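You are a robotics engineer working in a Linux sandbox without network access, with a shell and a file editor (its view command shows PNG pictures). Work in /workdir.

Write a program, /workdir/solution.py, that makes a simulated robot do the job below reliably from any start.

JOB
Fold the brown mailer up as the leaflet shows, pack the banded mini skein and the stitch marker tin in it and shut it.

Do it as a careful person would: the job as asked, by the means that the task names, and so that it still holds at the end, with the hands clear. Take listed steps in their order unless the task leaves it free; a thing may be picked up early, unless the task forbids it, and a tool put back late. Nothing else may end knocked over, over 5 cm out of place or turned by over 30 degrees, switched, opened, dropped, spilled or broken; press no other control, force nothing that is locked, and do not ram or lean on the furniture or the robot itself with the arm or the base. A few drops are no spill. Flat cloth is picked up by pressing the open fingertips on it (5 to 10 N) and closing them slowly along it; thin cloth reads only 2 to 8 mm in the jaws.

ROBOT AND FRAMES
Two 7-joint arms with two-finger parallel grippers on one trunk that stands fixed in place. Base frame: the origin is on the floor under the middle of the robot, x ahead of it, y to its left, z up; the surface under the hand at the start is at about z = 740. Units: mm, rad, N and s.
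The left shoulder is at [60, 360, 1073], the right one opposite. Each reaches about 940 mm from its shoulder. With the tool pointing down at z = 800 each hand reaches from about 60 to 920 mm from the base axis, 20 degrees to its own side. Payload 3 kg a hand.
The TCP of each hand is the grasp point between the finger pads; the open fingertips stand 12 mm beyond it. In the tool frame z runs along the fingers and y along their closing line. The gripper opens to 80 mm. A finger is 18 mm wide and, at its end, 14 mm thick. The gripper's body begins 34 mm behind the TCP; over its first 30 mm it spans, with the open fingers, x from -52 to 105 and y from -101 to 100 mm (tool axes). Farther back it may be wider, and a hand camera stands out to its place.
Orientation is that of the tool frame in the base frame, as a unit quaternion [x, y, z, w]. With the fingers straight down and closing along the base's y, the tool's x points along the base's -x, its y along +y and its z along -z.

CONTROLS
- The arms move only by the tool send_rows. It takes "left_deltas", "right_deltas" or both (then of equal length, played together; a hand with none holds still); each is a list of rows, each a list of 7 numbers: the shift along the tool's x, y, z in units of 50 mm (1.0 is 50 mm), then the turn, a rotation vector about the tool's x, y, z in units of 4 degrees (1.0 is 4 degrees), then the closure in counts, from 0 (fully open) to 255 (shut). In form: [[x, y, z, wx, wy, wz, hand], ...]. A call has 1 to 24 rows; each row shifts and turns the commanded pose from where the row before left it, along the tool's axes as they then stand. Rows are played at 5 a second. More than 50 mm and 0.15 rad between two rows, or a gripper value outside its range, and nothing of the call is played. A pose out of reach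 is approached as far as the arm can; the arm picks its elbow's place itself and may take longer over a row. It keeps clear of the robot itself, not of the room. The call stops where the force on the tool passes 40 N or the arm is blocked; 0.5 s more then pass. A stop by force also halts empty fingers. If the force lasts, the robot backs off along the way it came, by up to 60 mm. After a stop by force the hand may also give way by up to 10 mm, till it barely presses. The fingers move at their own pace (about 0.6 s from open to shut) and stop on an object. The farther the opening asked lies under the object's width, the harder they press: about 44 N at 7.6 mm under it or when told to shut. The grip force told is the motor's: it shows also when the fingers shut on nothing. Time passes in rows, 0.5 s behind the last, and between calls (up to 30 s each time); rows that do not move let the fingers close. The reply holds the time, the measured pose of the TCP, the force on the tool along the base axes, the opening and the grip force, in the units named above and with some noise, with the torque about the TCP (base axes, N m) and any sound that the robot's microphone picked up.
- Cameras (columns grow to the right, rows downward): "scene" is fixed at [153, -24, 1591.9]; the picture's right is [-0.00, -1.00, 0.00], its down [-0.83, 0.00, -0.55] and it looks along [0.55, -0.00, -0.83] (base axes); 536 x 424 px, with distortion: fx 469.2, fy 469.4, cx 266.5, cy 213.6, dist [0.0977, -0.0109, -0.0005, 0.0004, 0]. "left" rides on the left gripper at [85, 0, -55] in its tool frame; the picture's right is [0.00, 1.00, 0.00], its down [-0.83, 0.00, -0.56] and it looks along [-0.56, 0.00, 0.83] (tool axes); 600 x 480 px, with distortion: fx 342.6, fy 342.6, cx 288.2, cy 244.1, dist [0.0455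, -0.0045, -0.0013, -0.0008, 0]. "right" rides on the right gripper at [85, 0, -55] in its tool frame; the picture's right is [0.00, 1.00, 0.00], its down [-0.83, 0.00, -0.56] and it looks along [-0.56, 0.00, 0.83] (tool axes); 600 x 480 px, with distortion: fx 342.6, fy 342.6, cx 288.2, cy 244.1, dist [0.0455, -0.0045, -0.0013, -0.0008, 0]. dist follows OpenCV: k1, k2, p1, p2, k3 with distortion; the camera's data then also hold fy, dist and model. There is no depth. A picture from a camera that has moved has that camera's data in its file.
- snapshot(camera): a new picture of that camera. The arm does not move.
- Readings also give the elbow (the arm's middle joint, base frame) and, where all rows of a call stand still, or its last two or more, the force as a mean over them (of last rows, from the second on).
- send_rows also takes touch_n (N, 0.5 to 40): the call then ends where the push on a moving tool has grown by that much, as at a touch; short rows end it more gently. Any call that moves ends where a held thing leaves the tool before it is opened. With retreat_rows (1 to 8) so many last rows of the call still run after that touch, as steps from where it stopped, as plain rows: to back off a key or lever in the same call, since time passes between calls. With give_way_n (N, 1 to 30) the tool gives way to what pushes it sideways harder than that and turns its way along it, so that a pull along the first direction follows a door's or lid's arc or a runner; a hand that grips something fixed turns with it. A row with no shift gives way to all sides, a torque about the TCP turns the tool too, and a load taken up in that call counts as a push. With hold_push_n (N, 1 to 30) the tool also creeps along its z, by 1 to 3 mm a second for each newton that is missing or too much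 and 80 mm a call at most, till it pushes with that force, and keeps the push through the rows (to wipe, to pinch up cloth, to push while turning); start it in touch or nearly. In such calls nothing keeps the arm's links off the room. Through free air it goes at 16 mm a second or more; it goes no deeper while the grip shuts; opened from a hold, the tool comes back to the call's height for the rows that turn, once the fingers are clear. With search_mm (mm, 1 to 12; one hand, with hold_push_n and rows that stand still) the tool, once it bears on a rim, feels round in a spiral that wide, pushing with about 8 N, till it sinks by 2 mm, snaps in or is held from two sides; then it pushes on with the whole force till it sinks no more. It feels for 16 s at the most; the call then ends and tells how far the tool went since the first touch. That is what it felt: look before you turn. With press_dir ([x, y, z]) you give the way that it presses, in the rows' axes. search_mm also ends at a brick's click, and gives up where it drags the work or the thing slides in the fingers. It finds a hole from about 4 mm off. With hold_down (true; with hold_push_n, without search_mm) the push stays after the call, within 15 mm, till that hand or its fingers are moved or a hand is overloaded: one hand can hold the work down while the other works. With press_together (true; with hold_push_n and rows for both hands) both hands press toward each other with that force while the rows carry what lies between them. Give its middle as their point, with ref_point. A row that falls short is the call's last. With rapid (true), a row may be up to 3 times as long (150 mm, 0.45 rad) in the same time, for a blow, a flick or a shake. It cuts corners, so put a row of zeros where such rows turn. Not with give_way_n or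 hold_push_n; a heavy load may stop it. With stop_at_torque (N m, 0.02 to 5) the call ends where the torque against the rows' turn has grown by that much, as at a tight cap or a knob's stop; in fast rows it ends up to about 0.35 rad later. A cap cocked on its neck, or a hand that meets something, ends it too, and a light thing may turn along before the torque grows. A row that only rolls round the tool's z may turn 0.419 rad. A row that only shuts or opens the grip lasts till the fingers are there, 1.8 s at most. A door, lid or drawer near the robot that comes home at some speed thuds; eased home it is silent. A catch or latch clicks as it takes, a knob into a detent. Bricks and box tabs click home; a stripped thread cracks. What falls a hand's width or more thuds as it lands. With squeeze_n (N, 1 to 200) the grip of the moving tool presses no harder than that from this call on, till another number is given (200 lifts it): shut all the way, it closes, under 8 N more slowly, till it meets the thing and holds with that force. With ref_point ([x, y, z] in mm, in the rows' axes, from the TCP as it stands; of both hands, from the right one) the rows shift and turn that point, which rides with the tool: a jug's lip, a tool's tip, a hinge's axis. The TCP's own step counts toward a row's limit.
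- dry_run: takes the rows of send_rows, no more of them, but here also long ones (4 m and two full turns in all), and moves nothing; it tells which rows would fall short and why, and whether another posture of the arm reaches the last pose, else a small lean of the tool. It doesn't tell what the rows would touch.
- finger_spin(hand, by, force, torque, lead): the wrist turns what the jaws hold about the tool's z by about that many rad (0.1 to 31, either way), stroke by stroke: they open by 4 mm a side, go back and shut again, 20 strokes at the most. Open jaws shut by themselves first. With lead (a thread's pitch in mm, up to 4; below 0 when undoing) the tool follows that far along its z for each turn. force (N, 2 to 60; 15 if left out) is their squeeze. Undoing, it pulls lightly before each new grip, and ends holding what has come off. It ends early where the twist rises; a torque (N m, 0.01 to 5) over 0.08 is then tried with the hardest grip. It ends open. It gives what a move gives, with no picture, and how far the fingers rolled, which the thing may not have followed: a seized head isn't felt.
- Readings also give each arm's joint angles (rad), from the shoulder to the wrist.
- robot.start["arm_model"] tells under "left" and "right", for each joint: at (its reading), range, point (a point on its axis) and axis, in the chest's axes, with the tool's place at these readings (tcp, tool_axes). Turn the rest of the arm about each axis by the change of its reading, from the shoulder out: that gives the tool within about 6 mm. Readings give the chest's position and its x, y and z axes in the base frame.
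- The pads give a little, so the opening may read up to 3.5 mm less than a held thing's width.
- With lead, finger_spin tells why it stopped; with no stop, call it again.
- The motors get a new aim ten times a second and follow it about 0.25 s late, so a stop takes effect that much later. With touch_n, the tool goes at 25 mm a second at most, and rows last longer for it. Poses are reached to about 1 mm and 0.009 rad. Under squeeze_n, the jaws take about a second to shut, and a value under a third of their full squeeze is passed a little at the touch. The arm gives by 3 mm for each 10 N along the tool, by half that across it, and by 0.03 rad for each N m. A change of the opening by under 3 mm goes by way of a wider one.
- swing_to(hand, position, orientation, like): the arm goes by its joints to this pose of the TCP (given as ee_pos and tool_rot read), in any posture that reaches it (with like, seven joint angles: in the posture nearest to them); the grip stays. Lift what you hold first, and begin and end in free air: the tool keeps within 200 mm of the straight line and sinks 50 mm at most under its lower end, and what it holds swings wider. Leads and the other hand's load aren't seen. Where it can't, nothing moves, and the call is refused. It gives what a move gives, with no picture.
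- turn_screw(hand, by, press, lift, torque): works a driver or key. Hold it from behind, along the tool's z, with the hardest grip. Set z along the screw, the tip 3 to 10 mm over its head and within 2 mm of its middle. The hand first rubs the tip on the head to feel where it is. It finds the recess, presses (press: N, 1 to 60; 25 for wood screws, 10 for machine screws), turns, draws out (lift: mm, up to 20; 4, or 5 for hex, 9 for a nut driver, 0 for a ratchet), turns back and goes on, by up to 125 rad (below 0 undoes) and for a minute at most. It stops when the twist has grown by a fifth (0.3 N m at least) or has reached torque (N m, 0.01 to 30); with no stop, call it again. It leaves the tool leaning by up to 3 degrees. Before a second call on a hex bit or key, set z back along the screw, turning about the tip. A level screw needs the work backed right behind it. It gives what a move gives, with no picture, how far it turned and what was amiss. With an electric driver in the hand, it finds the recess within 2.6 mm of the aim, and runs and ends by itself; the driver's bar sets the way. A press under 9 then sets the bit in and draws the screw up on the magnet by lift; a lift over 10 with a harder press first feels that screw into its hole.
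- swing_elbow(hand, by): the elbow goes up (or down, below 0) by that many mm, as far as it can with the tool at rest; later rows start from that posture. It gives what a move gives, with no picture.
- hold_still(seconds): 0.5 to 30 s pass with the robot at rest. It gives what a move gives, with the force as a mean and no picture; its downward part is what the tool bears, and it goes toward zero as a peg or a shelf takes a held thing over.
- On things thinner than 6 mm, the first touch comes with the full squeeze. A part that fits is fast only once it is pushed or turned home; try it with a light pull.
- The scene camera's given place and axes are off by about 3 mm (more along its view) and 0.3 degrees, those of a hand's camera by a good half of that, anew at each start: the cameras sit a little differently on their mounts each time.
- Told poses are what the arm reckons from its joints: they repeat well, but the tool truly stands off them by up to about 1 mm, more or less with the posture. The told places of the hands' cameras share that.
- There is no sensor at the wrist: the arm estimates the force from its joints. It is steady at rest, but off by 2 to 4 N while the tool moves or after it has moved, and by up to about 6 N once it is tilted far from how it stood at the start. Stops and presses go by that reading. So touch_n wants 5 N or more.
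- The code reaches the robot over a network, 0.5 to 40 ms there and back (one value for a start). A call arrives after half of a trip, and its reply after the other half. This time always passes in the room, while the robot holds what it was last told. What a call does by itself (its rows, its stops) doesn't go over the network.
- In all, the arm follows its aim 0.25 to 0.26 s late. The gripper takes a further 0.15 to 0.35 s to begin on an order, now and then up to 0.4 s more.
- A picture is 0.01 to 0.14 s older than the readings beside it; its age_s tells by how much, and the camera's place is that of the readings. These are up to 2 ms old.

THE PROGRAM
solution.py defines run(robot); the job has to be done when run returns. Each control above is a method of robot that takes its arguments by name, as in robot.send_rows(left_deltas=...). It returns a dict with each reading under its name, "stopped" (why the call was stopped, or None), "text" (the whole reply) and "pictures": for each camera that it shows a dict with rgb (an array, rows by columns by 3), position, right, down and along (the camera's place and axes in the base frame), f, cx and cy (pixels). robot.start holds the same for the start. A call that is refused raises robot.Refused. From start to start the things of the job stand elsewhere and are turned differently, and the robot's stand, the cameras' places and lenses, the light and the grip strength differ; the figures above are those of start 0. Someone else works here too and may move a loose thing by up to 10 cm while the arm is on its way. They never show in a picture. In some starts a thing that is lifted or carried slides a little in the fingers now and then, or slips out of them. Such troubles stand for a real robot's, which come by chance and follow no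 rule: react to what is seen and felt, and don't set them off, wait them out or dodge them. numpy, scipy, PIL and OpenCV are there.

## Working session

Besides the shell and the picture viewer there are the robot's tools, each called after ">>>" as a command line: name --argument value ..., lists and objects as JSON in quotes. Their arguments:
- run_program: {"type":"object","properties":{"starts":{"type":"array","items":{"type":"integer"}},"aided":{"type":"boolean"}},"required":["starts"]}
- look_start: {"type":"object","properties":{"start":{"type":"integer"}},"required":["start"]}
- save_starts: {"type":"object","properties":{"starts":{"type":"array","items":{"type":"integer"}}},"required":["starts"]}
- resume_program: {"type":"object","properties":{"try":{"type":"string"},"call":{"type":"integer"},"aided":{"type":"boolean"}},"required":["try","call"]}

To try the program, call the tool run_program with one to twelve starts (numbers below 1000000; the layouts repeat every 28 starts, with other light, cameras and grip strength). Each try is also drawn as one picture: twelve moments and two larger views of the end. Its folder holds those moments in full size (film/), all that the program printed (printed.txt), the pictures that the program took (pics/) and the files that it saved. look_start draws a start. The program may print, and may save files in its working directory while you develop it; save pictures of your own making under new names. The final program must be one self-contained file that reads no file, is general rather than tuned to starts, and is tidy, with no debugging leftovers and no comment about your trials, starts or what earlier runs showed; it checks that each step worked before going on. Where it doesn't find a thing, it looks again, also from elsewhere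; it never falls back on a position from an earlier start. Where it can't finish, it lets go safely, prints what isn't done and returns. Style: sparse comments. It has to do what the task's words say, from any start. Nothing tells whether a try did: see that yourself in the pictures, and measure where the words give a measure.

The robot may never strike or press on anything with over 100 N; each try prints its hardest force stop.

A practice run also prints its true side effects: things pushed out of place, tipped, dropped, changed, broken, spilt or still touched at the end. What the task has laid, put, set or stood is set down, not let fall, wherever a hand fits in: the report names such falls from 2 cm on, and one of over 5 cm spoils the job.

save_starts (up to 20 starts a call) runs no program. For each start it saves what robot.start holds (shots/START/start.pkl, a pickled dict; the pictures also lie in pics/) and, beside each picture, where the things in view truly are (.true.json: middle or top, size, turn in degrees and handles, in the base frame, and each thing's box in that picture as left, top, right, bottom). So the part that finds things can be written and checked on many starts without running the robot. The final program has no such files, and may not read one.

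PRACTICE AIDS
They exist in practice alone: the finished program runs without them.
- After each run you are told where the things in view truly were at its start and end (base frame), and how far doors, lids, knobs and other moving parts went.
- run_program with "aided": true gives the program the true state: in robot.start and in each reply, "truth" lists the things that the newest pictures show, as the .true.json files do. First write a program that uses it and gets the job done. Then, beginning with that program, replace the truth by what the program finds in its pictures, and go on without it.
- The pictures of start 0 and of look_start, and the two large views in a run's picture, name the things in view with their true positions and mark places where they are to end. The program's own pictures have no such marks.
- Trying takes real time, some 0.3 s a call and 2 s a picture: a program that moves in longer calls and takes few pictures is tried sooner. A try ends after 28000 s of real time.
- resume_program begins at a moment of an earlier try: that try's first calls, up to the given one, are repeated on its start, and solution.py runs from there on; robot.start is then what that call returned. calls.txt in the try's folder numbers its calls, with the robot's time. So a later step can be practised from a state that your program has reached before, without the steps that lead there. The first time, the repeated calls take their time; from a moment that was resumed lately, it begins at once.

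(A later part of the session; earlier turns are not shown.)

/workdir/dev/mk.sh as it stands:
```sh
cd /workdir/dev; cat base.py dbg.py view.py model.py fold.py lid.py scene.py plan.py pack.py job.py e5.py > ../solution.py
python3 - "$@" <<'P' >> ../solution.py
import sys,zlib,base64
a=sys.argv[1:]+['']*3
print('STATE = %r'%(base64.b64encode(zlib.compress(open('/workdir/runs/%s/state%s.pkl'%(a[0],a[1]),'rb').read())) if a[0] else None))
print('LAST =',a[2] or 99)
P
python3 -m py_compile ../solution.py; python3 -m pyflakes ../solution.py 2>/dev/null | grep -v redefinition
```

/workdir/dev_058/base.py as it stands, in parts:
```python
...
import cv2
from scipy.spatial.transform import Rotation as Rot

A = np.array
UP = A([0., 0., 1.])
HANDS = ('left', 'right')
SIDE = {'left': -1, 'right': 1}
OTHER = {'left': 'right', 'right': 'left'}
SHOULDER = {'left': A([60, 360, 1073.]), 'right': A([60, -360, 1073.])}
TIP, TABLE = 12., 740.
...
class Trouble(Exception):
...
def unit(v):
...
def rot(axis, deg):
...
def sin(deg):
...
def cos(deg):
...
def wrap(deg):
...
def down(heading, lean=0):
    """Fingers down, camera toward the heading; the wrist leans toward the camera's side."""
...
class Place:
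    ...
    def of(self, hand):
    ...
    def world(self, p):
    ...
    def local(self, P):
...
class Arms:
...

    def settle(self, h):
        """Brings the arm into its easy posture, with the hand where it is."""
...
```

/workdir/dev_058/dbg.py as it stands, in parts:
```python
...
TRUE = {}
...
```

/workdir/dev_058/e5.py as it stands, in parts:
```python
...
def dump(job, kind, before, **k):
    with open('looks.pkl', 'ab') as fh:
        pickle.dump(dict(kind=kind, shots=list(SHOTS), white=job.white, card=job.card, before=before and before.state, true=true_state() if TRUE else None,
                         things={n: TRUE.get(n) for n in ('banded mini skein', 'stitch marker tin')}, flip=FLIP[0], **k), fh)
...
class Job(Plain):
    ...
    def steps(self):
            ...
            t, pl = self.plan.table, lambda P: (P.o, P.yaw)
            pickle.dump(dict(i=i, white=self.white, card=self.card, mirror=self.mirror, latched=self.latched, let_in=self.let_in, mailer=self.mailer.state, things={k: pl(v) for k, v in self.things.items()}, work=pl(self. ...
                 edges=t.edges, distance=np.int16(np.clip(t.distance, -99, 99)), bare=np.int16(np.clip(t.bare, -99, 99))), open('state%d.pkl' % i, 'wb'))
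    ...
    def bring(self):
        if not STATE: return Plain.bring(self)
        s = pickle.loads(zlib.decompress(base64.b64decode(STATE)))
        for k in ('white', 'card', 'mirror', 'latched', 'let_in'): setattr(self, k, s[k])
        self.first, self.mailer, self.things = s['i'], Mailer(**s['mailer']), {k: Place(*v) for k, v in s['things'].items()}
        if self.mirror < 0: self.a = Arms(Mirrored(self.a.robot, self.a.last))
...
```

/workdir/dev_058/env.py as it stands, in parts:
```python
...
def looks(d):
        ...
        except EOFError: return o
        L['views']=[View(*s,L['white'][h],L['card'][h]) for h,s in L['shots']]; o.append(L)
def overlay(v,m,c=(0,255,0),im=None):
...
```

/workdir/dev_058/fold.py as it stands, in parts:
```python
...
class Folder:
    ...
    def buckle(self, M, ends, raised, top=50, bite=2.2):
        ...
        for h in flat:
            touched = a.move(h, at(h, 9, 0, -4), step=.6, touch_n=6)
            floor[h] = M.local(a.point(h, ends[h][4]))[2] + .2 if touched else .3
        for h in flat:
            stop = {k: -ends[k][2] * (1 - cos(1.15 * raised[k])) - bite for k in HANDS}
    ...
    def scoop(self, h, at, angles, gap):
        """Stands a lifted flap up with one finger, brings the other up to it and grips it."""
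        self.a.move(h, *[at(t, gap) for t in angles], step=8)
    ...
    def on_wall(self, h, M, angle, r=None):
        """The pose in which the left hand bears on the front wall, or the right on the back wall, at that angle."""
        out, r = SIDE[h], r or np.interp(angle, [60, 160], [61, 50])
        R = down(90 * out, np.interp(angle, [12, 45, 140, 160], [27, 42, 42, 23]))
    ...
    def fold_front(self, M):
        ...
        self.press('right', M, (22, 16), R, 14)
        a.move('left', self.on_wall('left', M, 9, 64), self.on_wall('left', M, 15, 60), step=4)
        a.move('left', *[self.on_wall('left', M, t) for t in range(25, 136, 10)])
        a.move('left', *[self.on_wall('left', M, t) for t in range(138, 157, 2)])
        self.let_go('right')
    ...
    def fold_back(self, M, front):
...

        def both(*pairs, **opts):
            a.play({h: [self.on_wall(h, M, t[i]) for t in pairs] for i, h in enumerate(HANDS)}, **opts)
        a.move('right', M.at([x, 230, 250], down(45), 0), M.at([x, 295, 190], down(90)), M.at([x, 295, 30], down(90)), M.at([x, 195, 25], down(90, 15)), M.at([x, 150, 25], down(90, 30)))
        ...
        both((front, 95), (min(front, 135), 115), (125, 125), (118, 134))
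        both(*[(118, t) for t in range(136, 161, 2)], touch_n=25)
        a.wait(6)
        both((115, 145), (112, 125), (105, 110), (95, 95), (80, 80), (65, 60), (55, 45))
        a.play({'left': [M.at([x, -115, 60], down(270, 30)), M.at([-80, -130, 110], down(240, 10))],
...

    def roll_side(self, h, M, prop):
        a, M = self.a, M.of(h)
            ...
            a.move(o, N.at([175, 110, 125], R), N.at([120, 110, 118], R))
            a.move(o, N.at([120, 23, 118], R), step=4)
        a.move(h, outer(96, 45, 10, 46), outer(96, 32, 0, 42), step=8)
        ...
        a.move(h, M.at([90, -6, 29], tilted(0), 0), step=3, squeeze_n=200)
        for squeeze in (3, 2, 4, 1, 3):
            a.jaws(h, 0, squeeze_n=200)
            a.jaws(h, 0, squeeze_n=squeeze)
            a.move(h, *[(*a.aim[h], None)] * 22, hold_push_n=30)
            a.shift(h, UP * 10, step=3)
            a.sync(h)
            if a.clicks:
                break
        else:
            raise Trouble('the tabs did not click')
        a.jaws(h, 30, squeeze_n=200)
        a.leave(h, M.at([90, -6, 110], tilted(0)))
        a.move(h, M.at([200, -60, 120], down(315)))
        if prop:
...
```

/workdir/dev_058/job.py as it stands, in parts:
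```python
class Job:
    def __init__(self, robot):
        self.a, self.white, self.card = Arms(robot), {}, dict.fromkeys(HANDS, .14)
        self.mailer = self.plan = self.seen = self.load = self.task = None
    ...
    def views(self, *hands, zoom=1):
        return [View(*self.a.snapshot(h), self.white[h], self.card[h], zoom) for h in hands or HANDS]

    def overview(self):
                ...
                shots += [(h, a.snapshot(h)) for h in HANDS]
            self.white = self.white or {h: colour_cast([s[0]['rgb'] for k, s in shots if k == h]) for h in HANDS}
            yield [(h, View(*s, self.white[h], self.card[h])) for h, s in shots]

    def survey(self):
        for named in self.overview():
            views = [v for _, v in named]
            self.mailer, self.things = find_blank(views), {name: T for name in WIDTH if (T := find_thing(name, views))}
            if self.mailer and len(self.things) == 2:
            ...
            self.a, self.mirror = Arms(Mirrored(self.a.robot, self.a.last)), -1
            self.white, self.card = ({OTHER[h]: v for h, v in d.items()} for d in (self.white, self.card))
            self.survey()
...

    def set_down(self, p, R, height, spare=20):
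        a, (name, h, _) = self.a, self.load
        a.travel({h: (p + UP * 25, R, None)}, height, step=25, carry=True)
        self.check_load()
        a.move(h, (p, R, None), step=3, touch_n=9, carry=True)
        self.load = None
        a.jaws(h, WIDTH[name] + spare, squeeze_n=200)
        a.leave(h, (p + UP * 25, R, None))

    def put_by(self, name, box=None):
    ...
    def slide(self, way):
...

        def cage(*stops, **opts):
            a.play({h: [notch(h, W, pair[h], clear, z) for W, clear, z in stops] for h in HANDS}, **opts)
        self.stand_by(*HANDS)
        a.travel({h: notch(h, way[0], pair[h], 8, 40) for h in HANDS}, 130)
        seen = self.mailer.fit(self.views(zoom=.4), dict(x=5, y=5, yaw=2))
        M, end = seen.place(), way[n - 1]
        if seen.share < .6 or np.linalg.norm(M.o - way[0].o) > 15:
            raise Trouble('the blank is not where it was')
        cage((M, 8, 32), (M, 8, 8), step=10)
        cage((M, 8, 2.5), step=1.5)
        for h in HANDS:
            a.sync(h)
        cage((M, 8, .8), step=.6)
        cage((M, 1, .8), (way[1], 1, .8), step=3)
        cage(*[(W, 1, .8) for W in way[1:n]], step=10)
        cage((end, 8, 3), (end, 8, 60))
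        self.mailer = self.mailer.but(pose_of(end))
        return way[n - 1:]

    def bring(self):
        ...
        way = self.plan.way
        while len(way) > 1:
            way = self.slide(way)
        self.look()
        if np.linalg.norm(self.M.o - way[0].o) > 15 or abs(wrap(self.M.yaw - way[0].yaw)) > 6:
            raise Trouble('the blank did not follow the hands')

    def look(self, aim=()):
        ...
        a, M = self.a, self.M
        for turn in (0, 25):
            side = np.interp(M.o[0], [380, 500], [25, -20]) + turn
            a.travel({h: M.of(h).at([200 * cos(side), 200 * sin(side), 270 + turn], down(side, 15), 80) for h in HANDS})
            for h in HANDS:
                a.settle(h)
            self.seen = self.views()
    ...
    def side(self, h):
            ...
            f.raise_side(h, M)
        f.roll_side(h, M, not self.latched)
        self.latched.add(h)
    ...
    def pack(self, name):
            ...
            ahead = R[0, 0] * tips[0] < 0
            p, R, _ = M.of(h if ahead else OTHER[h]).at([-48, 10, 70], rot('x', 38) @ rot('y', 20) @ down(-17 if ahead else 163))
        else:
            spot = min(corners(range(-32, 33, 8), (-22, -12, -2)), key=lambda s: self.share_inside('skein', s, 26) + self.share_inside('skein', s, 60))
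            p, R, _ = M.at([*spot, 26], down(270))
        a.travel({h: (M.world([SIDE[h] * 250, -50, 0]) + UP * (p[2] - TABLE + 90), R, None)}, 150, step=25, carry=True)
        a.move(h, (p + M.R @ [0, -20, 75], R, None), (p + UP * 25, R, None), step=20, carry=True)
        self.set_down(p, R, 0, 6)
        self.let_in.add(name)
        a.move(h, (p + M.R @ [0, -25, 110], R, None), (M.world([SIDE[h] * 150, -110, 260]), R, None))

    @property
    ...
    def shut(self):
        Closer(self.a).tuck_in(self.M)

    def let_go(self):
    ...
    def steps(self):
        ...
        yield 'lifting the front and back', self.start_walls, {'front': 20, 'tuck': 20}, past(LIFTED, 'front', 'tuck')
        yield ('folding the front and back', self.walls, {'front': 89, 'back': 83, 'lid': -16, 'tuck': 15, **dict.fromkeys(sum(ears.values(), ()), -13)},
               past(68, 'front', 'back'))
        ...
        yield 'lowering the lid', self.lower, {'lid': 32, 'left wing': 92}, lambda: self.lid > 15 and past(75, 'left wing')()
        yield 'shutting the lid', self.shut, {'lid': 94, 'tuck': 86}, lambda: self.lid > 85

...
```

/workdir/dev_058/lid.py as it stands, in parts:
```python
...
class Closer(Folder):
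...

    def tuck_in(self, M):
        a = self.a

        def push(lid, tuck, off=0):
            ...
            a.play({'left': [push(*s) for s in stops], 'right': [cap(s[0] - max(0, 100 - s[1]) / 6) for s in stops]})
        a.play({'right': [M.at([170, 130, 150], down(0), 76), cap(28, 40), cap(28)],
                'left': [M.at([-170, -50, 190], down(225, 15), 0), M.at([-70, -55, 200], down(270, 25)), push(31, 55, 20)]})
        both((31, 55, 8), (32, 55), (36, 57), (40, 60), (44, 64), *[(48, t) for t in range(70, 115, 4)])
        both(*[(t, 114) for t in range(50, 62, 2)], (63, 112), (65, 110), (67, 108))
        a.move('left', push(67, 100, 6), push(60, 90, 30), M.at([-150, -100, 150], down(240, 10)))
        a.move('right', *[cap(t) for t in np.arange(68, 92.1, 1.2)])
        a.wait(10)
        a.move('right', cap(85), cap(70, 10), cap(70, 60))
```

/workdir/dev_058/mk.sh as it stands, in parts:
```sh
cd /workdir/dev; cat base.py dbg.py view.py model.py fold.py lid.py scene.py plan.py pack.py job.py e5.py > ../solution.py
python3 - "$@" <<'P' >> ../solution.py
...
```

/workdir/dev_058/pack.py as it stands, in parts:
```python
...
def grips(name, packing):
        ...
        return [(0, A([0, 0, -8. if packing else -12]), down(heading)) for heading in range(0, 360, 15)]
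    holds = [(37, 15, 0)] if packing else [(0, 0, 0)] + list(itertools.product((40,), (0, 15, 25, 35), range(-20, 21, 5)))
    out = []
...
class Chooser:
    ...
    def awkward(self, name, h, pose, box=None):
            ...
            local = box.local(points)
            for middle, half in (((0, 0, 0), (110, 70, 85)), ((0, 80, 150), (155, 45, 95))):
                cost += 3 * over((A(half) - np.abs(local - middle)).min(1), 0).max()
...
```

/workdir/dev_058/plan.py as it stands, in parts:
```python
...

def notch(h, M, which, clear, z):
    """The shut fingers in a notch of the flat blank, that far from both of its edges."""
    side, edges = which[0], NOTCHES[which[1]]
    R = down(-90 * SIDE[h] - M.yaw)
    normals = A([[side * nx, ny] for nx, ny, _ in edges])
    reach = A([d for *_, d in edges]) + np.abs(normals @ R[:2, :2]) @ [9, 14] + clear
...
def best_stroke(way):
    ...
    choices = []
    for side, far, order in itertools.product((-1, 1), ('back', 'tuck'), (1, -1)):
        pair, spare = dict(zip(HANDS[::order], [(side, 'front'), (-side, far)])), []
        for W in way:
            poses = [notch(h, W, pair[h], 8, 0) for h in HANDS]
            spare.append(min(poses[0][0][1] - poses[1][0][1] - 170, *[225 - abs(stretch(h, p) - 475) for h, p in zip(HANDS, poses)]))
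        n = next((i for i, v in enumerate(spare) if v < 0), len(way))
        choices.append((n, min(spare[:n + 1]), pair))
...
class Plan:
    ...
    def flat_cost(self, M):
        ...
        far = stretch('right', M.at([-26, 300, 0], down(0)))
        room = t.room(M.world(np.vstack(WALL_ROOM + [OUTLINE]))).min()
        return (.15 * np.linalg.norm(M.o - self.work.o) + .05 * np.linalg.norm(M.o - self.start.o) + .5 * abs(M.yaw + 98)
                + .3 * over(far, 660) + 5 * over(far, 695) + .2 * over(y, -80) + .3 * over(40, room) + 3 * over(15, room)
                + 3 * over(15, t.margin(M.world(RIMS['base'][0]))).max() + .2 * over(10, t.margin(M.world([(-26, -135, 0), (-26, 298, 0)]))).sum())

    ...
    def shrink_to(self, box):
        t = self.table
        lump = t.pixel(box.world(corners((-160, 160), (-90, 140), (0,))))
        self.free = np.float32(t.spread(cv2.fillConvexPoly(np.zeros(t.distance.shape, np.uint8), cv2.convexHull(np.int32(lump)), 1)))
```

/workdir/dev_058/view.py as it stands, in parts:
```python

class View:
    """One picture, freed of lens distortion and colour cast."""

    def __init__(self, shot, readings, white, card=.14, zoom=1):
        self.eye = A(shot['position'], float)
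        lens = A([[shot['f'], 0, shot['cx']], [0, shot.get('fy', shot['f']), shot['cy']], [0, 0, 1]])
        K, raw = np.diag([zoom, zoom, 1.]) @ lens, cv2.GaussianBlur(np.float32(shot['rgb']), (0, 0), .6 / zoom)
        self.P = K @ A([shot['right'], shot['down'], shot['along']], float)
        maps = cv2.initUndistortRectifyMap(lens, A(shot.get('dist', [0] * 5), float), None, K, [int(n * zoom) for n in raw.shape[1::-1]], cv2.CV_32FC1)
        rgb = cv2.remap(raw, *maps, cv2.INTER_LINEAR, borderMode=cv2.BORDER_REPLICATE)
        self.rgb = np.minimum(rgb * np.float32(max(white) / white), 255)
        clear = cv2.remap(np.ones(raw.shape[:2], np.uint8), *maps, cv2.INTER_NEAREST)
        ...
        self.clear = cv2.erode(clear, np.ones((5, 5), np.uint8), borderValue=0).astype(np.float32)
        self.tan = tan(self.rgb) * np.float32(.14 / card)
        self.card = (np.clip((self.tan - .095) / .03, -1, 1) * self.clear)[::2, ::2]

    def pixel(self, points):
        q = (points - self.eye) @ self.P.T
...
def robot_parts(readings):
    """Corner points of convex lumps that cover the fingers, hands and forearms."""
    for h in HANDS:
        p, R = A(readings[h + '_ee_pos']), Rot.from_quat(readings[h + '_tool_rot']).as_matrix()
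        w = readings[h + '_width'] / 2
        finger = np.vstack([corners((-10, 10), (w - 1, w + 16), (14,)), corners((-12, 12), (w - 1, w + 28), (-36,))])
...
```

```bash
cd /workdir/dev; python3 - <<'E'
from ed import ed
ed('base.py','from scipy.spatial','from scipy.optimize import least_squares\nfrom scipy.spatial',
'''    def settle(self, h):''','''    def feel_table(self, h):
        """Lowers the fingertips from just above the table and tells at what height they meet it."""
        touched = self.shift(h, UP * (TABLE - 3 - self.point(h)[2]), step=.6, touch_n=6)
        self.sync(h)
        return self.point(h)[2] - TABLE if touched else .2

    def settle(self, h):''')
ed('view.py','''class View:
    """One picture, freed of lens distortion and colour cast."""

    def __init__(self, shot, readings, white, card=.14, zoom=1):
        self.eye = A(shot['position'], float)
''','''class Camera:
    """What is known of a hand camera: its colour cast, how tan the card looks in it, and how it sits on its mount."""

    def __init__(self):
        self.white, self.card, self.mount = np.ones(3), .14, np.zeros(6)


class View:
    """One picture, freed of lens distortion and colour cast."""

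    def __init__(self, shot, readings, camera, zoom=1):
        self.shot, self.camera = shot, camera
''',
'''        K, raw = np''','''        self.K, raw = np''',
'''        self.P = K @ A([shot['right'], shot['down'], shot['along']], float)
''','''        self.align()
''','None, K, [int','None, self.K, [int','max(white) / white','max(camera.white) / camera.white','.14 / card','.14 / camera.card',
'''    def pixel(self, points):''','''    def align(self):
        axes = A([self.shot[k] for k in ('right', 'down', 'along')], float)
        self.eye = self.shot['position'] + self.camera.mount[:3] @ axes
        self.P = self.K @ cv2.Rodrigues(self.camera.mount[3:])[0] @ axes

    def pixel(self, points):''')
open('model.py','a').write('''

def calibrate(blank, views):
    """Corrects how the cameras sit on their mounts until all pictures agree on where the blank lies."""
    cameras = list(dict.fromkeys(v.camera for v in views))
    spread = A([9, 9, 4] + [2, 2, 2, .003, .003, .003] * len(cameras))

    def apply(x):
        for camera, mount in zip(cameras, (x * spread)[3:].reshape(-1, 6)):
            camera.mount = mount
        for v in views:
            v.align()
        return blank.but({k: blank[k] + d for k, d in zip(('x', 'y', 'yaw'), x * spread)})

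    def across(x):
        rims = apply(x).rims()[:, 0]
        return np.concatenate([(v.pixel(rims[index]) * normal).sum(1) for v, (index, normal, _) in zip(views, edges)])
    best = np.zeros(len(spread))
    for reach in (10, 6, 4, 3):
        edges = [apply(best).edges(v, reach) for v in views]
        goal = across(best) + np.concatenate([offset for *_, offset in edges])
        best = least_squares(lambda x: np.r_[.4 * np.arctan(np.nan_to_num(across(x) - goal) / reach) * reach, x], best).x
    return apply(best)
''')
ed('fold.py','''            touched = a.move(h, at(h, 9, 0, -4), step=.6, touch_n=6)
            floor[h] = M.local(a.point(h, ends[h][4]))[2] + .2 if touched else .3
''','''            floor[h] = a.feel_table(h) + .2
''',
"np.interp(angle, [60, 160], [61, 50])","np.interp(angle, [30, 60, 160], [56, 60, 50])",
'''self.on_wall('left', M, 15, 60), step=4)
        a.move('left', *[self.on_wall('left', M, t) for t in range(25, 136, 10)])
''','''self.on_wall('left', M, 12, 56), step=4)
        a.move('left', *[self.on_wall('left', M, t) for t in (*range(15, 45, 3), *range(45, 136, 9))])
''',
'''        both(*[(118, t) for t in range(136, 161, 2)], touch_n=25)
        a.wait(6)
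        both((115, 145), (112, 125),''','''        both(*[(118, t) for t in range(135, 144)])
        a.wait(6)
        both((115, 135), (112, 125),''',
'''        def both(*pairs, **opts):
            a.play({h: [self.on_wall(h, M, t[i]) for t in pairs] for i, h in enumerate(HANDS)}, **opts)''','''        def both(*pairs):
            a.play({h: [self.on_wall(h, M, t[i]) for t in pairs] for i, h in enumerate(HANDS)})''',
'def roll_side(self, h, M, prop):','def roll_side(self, h, M, prop, lid):',
"N.at([120, 23, 118], R)","N.at([120, 17 + 49.5 * np.tan(np.radians(2.5 - lid)), 118], R)",
'''        for squeeze in (3, 2, 4, 1, 3):''','''        for squeeze, ease in ((3, 4), (2, 4), (4, 0), (1, -8), (3, 0)):''',
'''hold_push_n=30)
            a.shift(h, UP * 10, step=3)
            a.sync(h)
            if a.clicks:
                break
        else:
''','''hold_push_n=30)
            home = a.clicks
            a.shift(h, UP * 10, step=3)
            a.sync(h)
            if home:
                break
            if prop:
                a.shift(o, M.R @ [0, ease, 0])
        if not a.clicks:
''',
'"""Stands a lifted flap up with one finger, brings the other up to it and grips it."""','"""Stands a lifted flap up with one finger, brings the other finger to it and grips it."""')
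ed('plan.py','''    side, edges = which[0], NOTCHES[which[1]]
    R = down(-90 * SIDE[h] - M.yaw)
''','''    side, edges, R = which[0], NOTCHES[which[1]], down(which[2])
''','def notch(h, M, which','def notch(M, which',
'''    for side, far, order in itertools.product((-1, 1), ('back', 'tuck'), (1, -1)):
        pair, spare = dict(zip(HANDS[::order], [(side, 'front'), (-side, far)])), []
        for W in way:
            poses = [notch(h, W, pair[h], 8, 0) for h in HANDS]
            spare.append(min(poses[0][0][1] - poses[1][0][1] - 170, *[225 - abs(stretch(h, p) - 475) for h, p in zip(HANDS, poses)]))
''','''    for side, far, order, turn in itertools.product((-1, 1), ('back', 'tuck'), (1, -1), (90, 180)):
        pair, spare = dict(zip(HANDS[::order], [(side, 'front', 90 - side * turn), (-side, far, 270 - side * turn)])), []
        for W in way:
            poses = {h: notch(W, pair[h], 8, 0) for h in HANDS}
            spare.append(min(poses['left'][0][1] - poses['right'][0][1] - 170,
                             *[min(225 - abs(stretch(h, p) - 475), 140 - abs(twist(h, p))) for h, p in poses.items()]))
''',
'''        room = t.room(M.world(np.vstack(WALL_ROOM + [OUTLINE]))).min()
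''','''        room = t.room(M.world(np.vstack(WALL_ROOM + [OUTLINE]))).min()
        left, right = M.world([(-26, -130, 0), (-26, 293, 0)]) - SHOULDER['right']
        apart = np.cross(unit(right * [1, 1, 0]), left)[2]
''',' + .2 * over(y, -80) +',' + over(165, apart) + 5 * over(145, apart) +',
"corners((-160, 160), (-90, 140), (0,))","corners((-190, 190), (-90, 190), (0,))")
ed('pack.py',"[(37, 15, 0)] if packing","[(39, 22, 0)] if packing","((0, 80, 150), (155, 45, 95))","((0, 85, 150), (165, 60, 105))")
ed('job.py','''        self.a, self.white, self.card = Arms(robot), {}, dict.fromkeys(HANDS, .14)''','''        self.a, self.cameras = Arms(robot), {h: Camera() for h in HANDS}''',
"self.white[h], self.card[h], zoom)","self.cameras[h], zoom)",
'''            self.white = self.white or {h: colour_cast([s[0]['rgb'] for k, s in shots if k == h]) for h in HANDS}
            yield [(h, View(*s, self.white[h], self.card[h])) for h, s in shots]
''','''            for h in () if self.plan else HANDS:
                self.cameras[h].white = colour_cast([s[0]['rgb'] for k, s in shots if k == h])
            yield [View(*s, self.cameras[h]) for h, s in shots]
''','''        for named in self.overview():
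            views = [v for _, v in named]
''','''        for views in self.overview():
''','''        for h in HANDS:
            seen = np.concatenate([v.sample(v.tan, middle)[v.sample(v.clear, middle) > .99] for k, v in named if k == h])
            self.card[h] *=''','''        for camera in self.cameras.values():
            seen = np.concatenate([v.sample(v.tan, middle)[v.sample(v.clear, middle) > .99] for v in views if v.camera is camera])
            camera.card *=''',
"self.white, self.card = ({OTHER[h]: v for h, v in d.items()} for d in (self.white, self.card))","self.cameras = {OTHER[h]: camera for h, camera in self.cameras.items()}",
'''        for named in self.overview():
            found = find_thing(name, [v for _, v in named])''','''        for views in self.overview():
            found = find_thing(name, views)''',
'''        def cage(*stops, **opts):
            a.play({h: [notch(h, W, pair[h], clear, z) for W, clear, z in stops] for h in HANDS}, **opts)
        self.stand_by(*HANDS)
        a.travel({h: notch(h, way[0], pair[h], 8, 40) for h in HANDS}, 130)
        seen = self.mailer.fit(self.views(zoom=.4), dict(x=5, y=5, yaw=2))
        M, end = seen.place(), way[n - 1]
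''','''        def cage(*stops, **opts):
            return a.play({h: [notch(W, pair[h], clear, floor[h] + z) for W, clear, z in stops] for h in HANDS}, **opts)
        self.stand_by(*HANDS)
        a.travel({h: notch(way[0], pair[h], 8, 40) for h in HANDS}, 130)
        seen = self.mailer.fit(self.views(zoom=.4), dict(x=5, y=5, yaw=2))
        M, floor = seen.place(), dict.fromkeys(HANDS, 0)
''','''        cage((M, 8, 2.5), step=1.5)
        for h in HANDS:
            a.sync(h)
        cage((M, 8, .8), step=.6)
        cage((M, 1, .8), (way[1], 1, .8), step=3)
        cage(*[(W, 1, .8) for W in way[1:n]], step=10)
        cage((end, 8, 3), (end, 8, 60))
        self.mailer = self.mailer.but(pose_of(end))
        return way[n - 1:]
''','''        cage((M, 8, 4), step=2)
        floor = {h: a.feel_table(h) for h in HANDS}
        cage((M, 8, 1), step=.6)
        cage((M, 1.5, 1), step=3)
        for i in range(1, n, 6):
            if cage(*[(W, 1.5, 1) for W in way[i:min(i + 6, n)]], step=20, touch_n=20):
                n = 1 + np.argmin([sum(np.linalg.norm(notch(W, pair[h], 1.5, 1)[0] - a.pose(h)[0]) for h in HANDS) for W in way[:n]])
                a.aim = {h: a.pose(h) for h in HANDS}
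                break
            for h in HANDS:
                a.sync(h)
        cage((way[n - 1], 8, 5), (way[n - 1], 8, 60))
        self.mailer = self.mailer.but(pose_of(way[n - 1]))
        return way[n - 1:]
''','''        while len(way) > 1:
            way = self.slide(way)
        self.look()
        if np.linalg.norm(self.M.o - way[0].o) > 15 or abs(wrap(self.M.yaw - way[0].yaw)) > 6:
            raise Trouble('the blank did not follow the hands')
''','''        for _ in range(8):
            if len(way) > 1:
                way = self.slide(way)
        self.look()
        if np.linalg.norm(self.M.o - way[-1].o) > 15 or abs(wrap(self.M.yaw - way[-1].yaw)) > 6:
            raise Trouble('the blank did not follow the hands')
        for spot, heading in (([190, 150, 230], 65), ([190, 40, 150], -65)):
            self.a.travel({h: self.M.of(h).at(spot, down(heading), 80) for h in HANDS})
            self.seen += self.views()
        self.mailer = calibrate(self.mailer, self.seen)
''','''        for turn in (0, 25):
            side = np.interp(M.o[0], [380, 500], [25, -20]) + turn
            a.travel({h: M.of(h).at([200 * cos(side), 200 * sin(side), 270 + turn], down(side, 15), 80) for h in HANDS})
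            for h in HANDS:
''','''
        def post(h, turn):
            sides = np.arange(np.interp(M.o[0], [380, 500], [25, -20]), 61, 5) + turn
            posts = [M.of(h).at([200 * cos(side), 200 * sin(side), 270 + turn], down(side, 15), 80) for side in sides]
            return next((p for p in posts if stretch(h, p) > 265), posts[-1])
        for turn in (0, 25, 12):
            self.tried(partial(a.travel, {h: post(h, turn) for h in HANDS}))
            for h in HANDS:
''',
'''    def set_down(self, p, R, height, spare=20):
        a, (name, h, _) = self.a, self.load
        a.travel({h: (p + UP * 25, R, None)}, height, step=25, carry=True)
        self.check_load()
        a.move(h, (p, R, None), step=3, touch_n=9, carry=True)
        self.load = None
        a.jaws(h, WIDTH[name] + spare, squeeze_n=200)
        a.leave(h, (p + UP * 25, R, None))
''','''    def set_down(self, p, R, height, spare=20, nudge=None):
        a, (name, h, _) = self.a, self.load
        a.travel({h: (p + UP * 25, R, None)}, height, step=25, carry=True)
        self.check_load()
        a.move(h, (p, R, None), step=3, touch_n=9, carry=True)
        self.load = None
        if nudge is not None:
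            a.shift(h, nudge + UP, step=3)
        a.jaws(h, 0, squeeze_n=1)
        a.jaws(h, WIDTH[name] + spare, squeeze_n=200)
        a.leave(h, (a.aim[h][0] + UP * 25, R, None))
''',
'''            p, R, _ = M.of(h if ahead else OTHER[h]).at([-48, 10, 70], rot('x', 38) @ rot('y', 20) @ down(-17 if ahead else 163))
        else:
            spot = min(corners(range(-32, 33, 8), (-22, -12, -2)), key=lambda s: self.share_inside('skein', s, 26) + self.share_inside('skein', s, 60))
            p, R, _ = M.at([*spot, 26], down(270))
        a.travel({h: (M.world([SIDE[h] * 250, -50, 0]) + UP * (p[2] - TABLE + 90), R, None)}, 150, step=25, carry=True)
        a.move(h, (p + M.R @ [0, -20, 75], R, None), (p + UP * 25, R, None), step=20, carry=True)
        self.set_down(p, R, 0, 6)
        self.let_in.add(name)
        a.move(h, (p + M.R @ [0, -25, 110], R, None), (M.world([SIDE[h] * 150, -110, 260]), R, None))
''','''            p, R, _ = M.of(h if ahead else OTHER[h]).at([-47, 13, 70], rot('x', 40) @ rot('y', 9) @ down(-22 if ahead else 158))
            above, nudge = p + M.R @ [0, -20, 85], None
        else:
            free = min(HANDS, key=lambda k: self.share_inside('skein', (SIDE[k] * 65, 0), 40))
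            p, R, _ = M.of(free).at([39, -22, 17], tilted(-12))
            above, nudge = p + M.R @ [0, 4, 90], M.R @ [0, 14, 0]  # The tuck flap needs the strip along the front wall.
        a.travel({h: (M.world([SIDE[h] * 250, -50, 160]), R, None)}, 160, step=25, carry=True)
        a.move(h, (above, R, None), (p + UP * 25, R, None), step=20, carry=True)
        self.set_down(p, R, 0, 6, nudge)
        self.let_in.add(name)
        a.move(h, (above, R, None), (M.world([SIDE[h] * 150, -110, 260]), R, None))
''',"'back': 83, 'lid': -16,","'back': 80, 'lid': -8,","f.roll_side(h, M, not self.latched)","f.roll_side(h, M, not self.latched, self.mailer['lid'])")
ed('e5.py',"white=job.white, card=job.card,","cams={h: dict(vars(c)) for h, c in job.cameras.items()},","white=self.white, card=self.card,","cams={h: dict(vars(c)) for h, c in self.cameras.items()},",
"        for k in ('white', 'card', 'mirror',","        for h in HANDS: vars(self.cameras[h]).update(s['cams'][h])\n        for k in ('mirror',",
"        if not STATE: return Plain.bring(self)\n","""        if not STATE:
            Plain.bring(self)
            return print('CAL', [(c.mount * [1, 1, 1, 1e3, 1e3, 1e3]) for c in self.cameras.values()], TRUE and ['%.1f' % wrap(self.mailer[k] - true_state()[k]) for k in ('x', 'y', 'yaw')])
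""")
ed('env.py',"L['views']=[View(*s,L['white'][h],L['card'][h]) for h,s in L['shots']]; o.append(L)","""L['cam']={h:Camera() for h in HANDS}
        for h in HANDS: vars(L['cam'][h]).update(L['cams'][h] if 'cams' in L else dict(white=L['white'][h],card=L['card'][h]))
        L['views']=[View(*s,L['cam'][h]) for h,s in L['shots']]; o.append(L)""")
E
sh mk.sh; cat > /tmp/t.py <<'E'
exec(open('/workdir/dev/env.py').read())
ims=[]
for d in ('058_start9','058_start0','058_start7'):
    L=looks(d)[-1]; V=L['views']; T=Mailer(**L['true']); B=Mailer(**L['before'])
    m=B.follow(V,L['expected'])
    print(d,T['lid']+T['back']-90,[ (k,round(m[k]),round(T[k])) for k in ('back','lid','tuck','left wing','right wing','front')])
    print([int(m.but({'lid':l,'back':90}).overlap(V)-m.overlap(V)) for l in range(76,97,2)])
    for v in V:
        c=v.pixel(T.place().world([0,0,40])).astype(int); im=overlay(v,m)[c[1]-75:c[1]+75,c[0]-75:c[0]+75]; ims.append(cv2.resize(im,None,fx=2.2,fy=2.2,interpolation=cv2.INTER_CUBIC))
sheet(ims[::2]+ims[1::2],3)
E
python3 /tmp/t.py
```

```text
058_start9 82.69999999999999 [('back', 88, 88), ('lid', 94, 85), ('tuck', 86, 93), ('left wing', 92, 91), ('right wing', 90, 93), ('front', 90, 88)]
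[-455, -382, -278, -184, -89, -49, -2, 29, 29, 29, 29]
058_start0 91.4 [('back', 87, 87), ('lid', 94, 94), ('tuck', 86, 85), ('left wing', 92, 94), ('right wing', 91, 91), ('front', 94, 87)]
[-561, -463, -353, -312, -175, -88, -31, 1, 1, 1, 0]
058_start7 91.5 [('back', 93, 91), ('lid', 94, 90), ('tuck', 86, 89), ('left wing', 92, 93), ('right wing', 98, 89), ('front', 91, 89)]
[-610, -546, -421, -361, -257, -214, -181, -153, -146, -146, -146]
```

View /tmp/m.png

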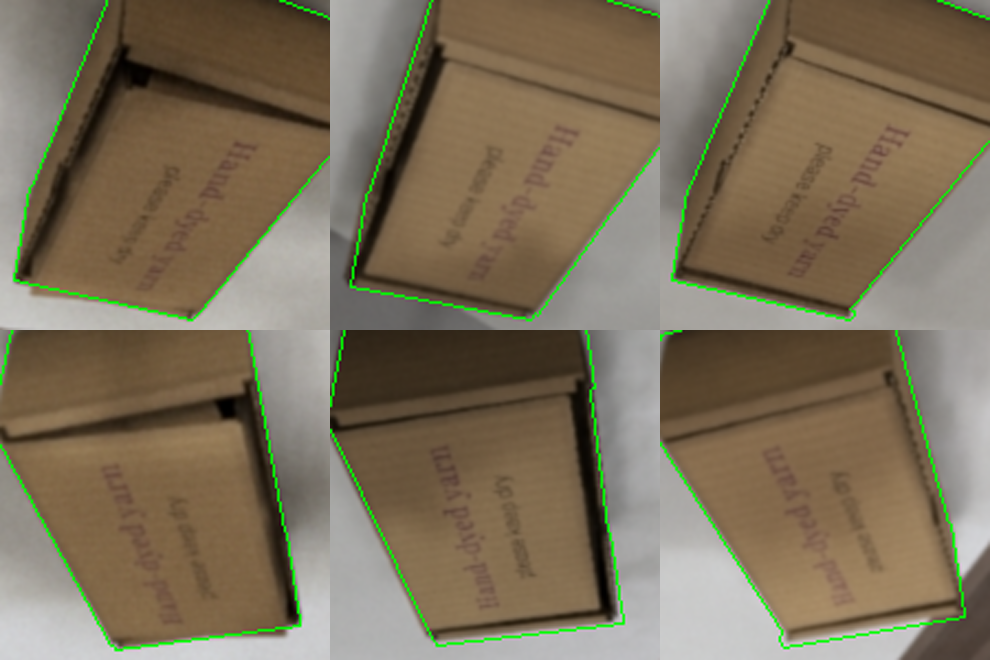

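```bash
cd /workdir/dev; python3 - <<'E'
from ed import ed
ed('lid.py','''    def tuck_in(self, M):
        a = self.a
''','''    def tuck_in(self, M, lid):
        """Guides the tuck flap behind the front wall and presses the lid down; tells whether it went all the way."""
        a = self.a
''','''        a.play({'right': [M.at([170, 130, 150], down(0), 76), cap(28, 40), cap(28)],
                'left': [M.at([-170, -50, 190], down(225, 15), 0), M.at([-70, -55, 200], down(270, 25)), push(31, 55, 20)]})
        both((31, 55, 8), (32, 55), (36, 57), (40, 60), (44, 64), *[(48, t) for t in range(70, 115, 4)])
        both(*[(t, 114) for t in range(50, 62, 2)], (63, 112), (65, 110), (67, 108))
        a.move('left', push(67, 100, 6), push(60, 90, 30), M.at([-150, -100, 150], down(240, 10)))
''','''        if lid < 70:
            a.play({'right': [M.at([170, 130, 150], down(0), 76), cap(28, 40), cap(28)],
                    'left': [M.at([-170, -50, 190], down(225, 15), 0), M.at([-70, -55, 200], down(270, 25)), push(31, 55, 20)]})
            both((31, 55, 8), (32, 55), (36, 57), (40, 60), (44, 64), *[(48, t) for t in range(70, 115, 4)])
            both(*[(t, 114) for t in range(50, 62, 2)], (63, 112), (65, 110), (67, 108))
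            a.move('left', push(67, 100, 6), push(60, 90, 30), M.at([-150, -100, 150], down(240, 10)))
        else:
            a.move('right', M.at([170, 130, 150], down(0), 76), cap(70, 60), cap(70, 10))
''','''        a.wait(10)
        a.move('right', cap(85), cap(70, 10), cap(70, 60))
''','''        a.wait(10)
        home = a.force('right')[2] < 12
        a.move('right', cap(85), cap(70, 10), cap(70, 60))
        return home
''')
ed('job.py',"        Closer(self.a).tuck_in(self.M)\n","        if Closer(self.a).tuck_in(self.M, self.lid):\n            self.latched.add('lid')\n","lambda: self.lid > 85","lambda: 'lid' in self.latched and self.lid > 85")
E
sh mk.sh
```

```text
(no output)
```

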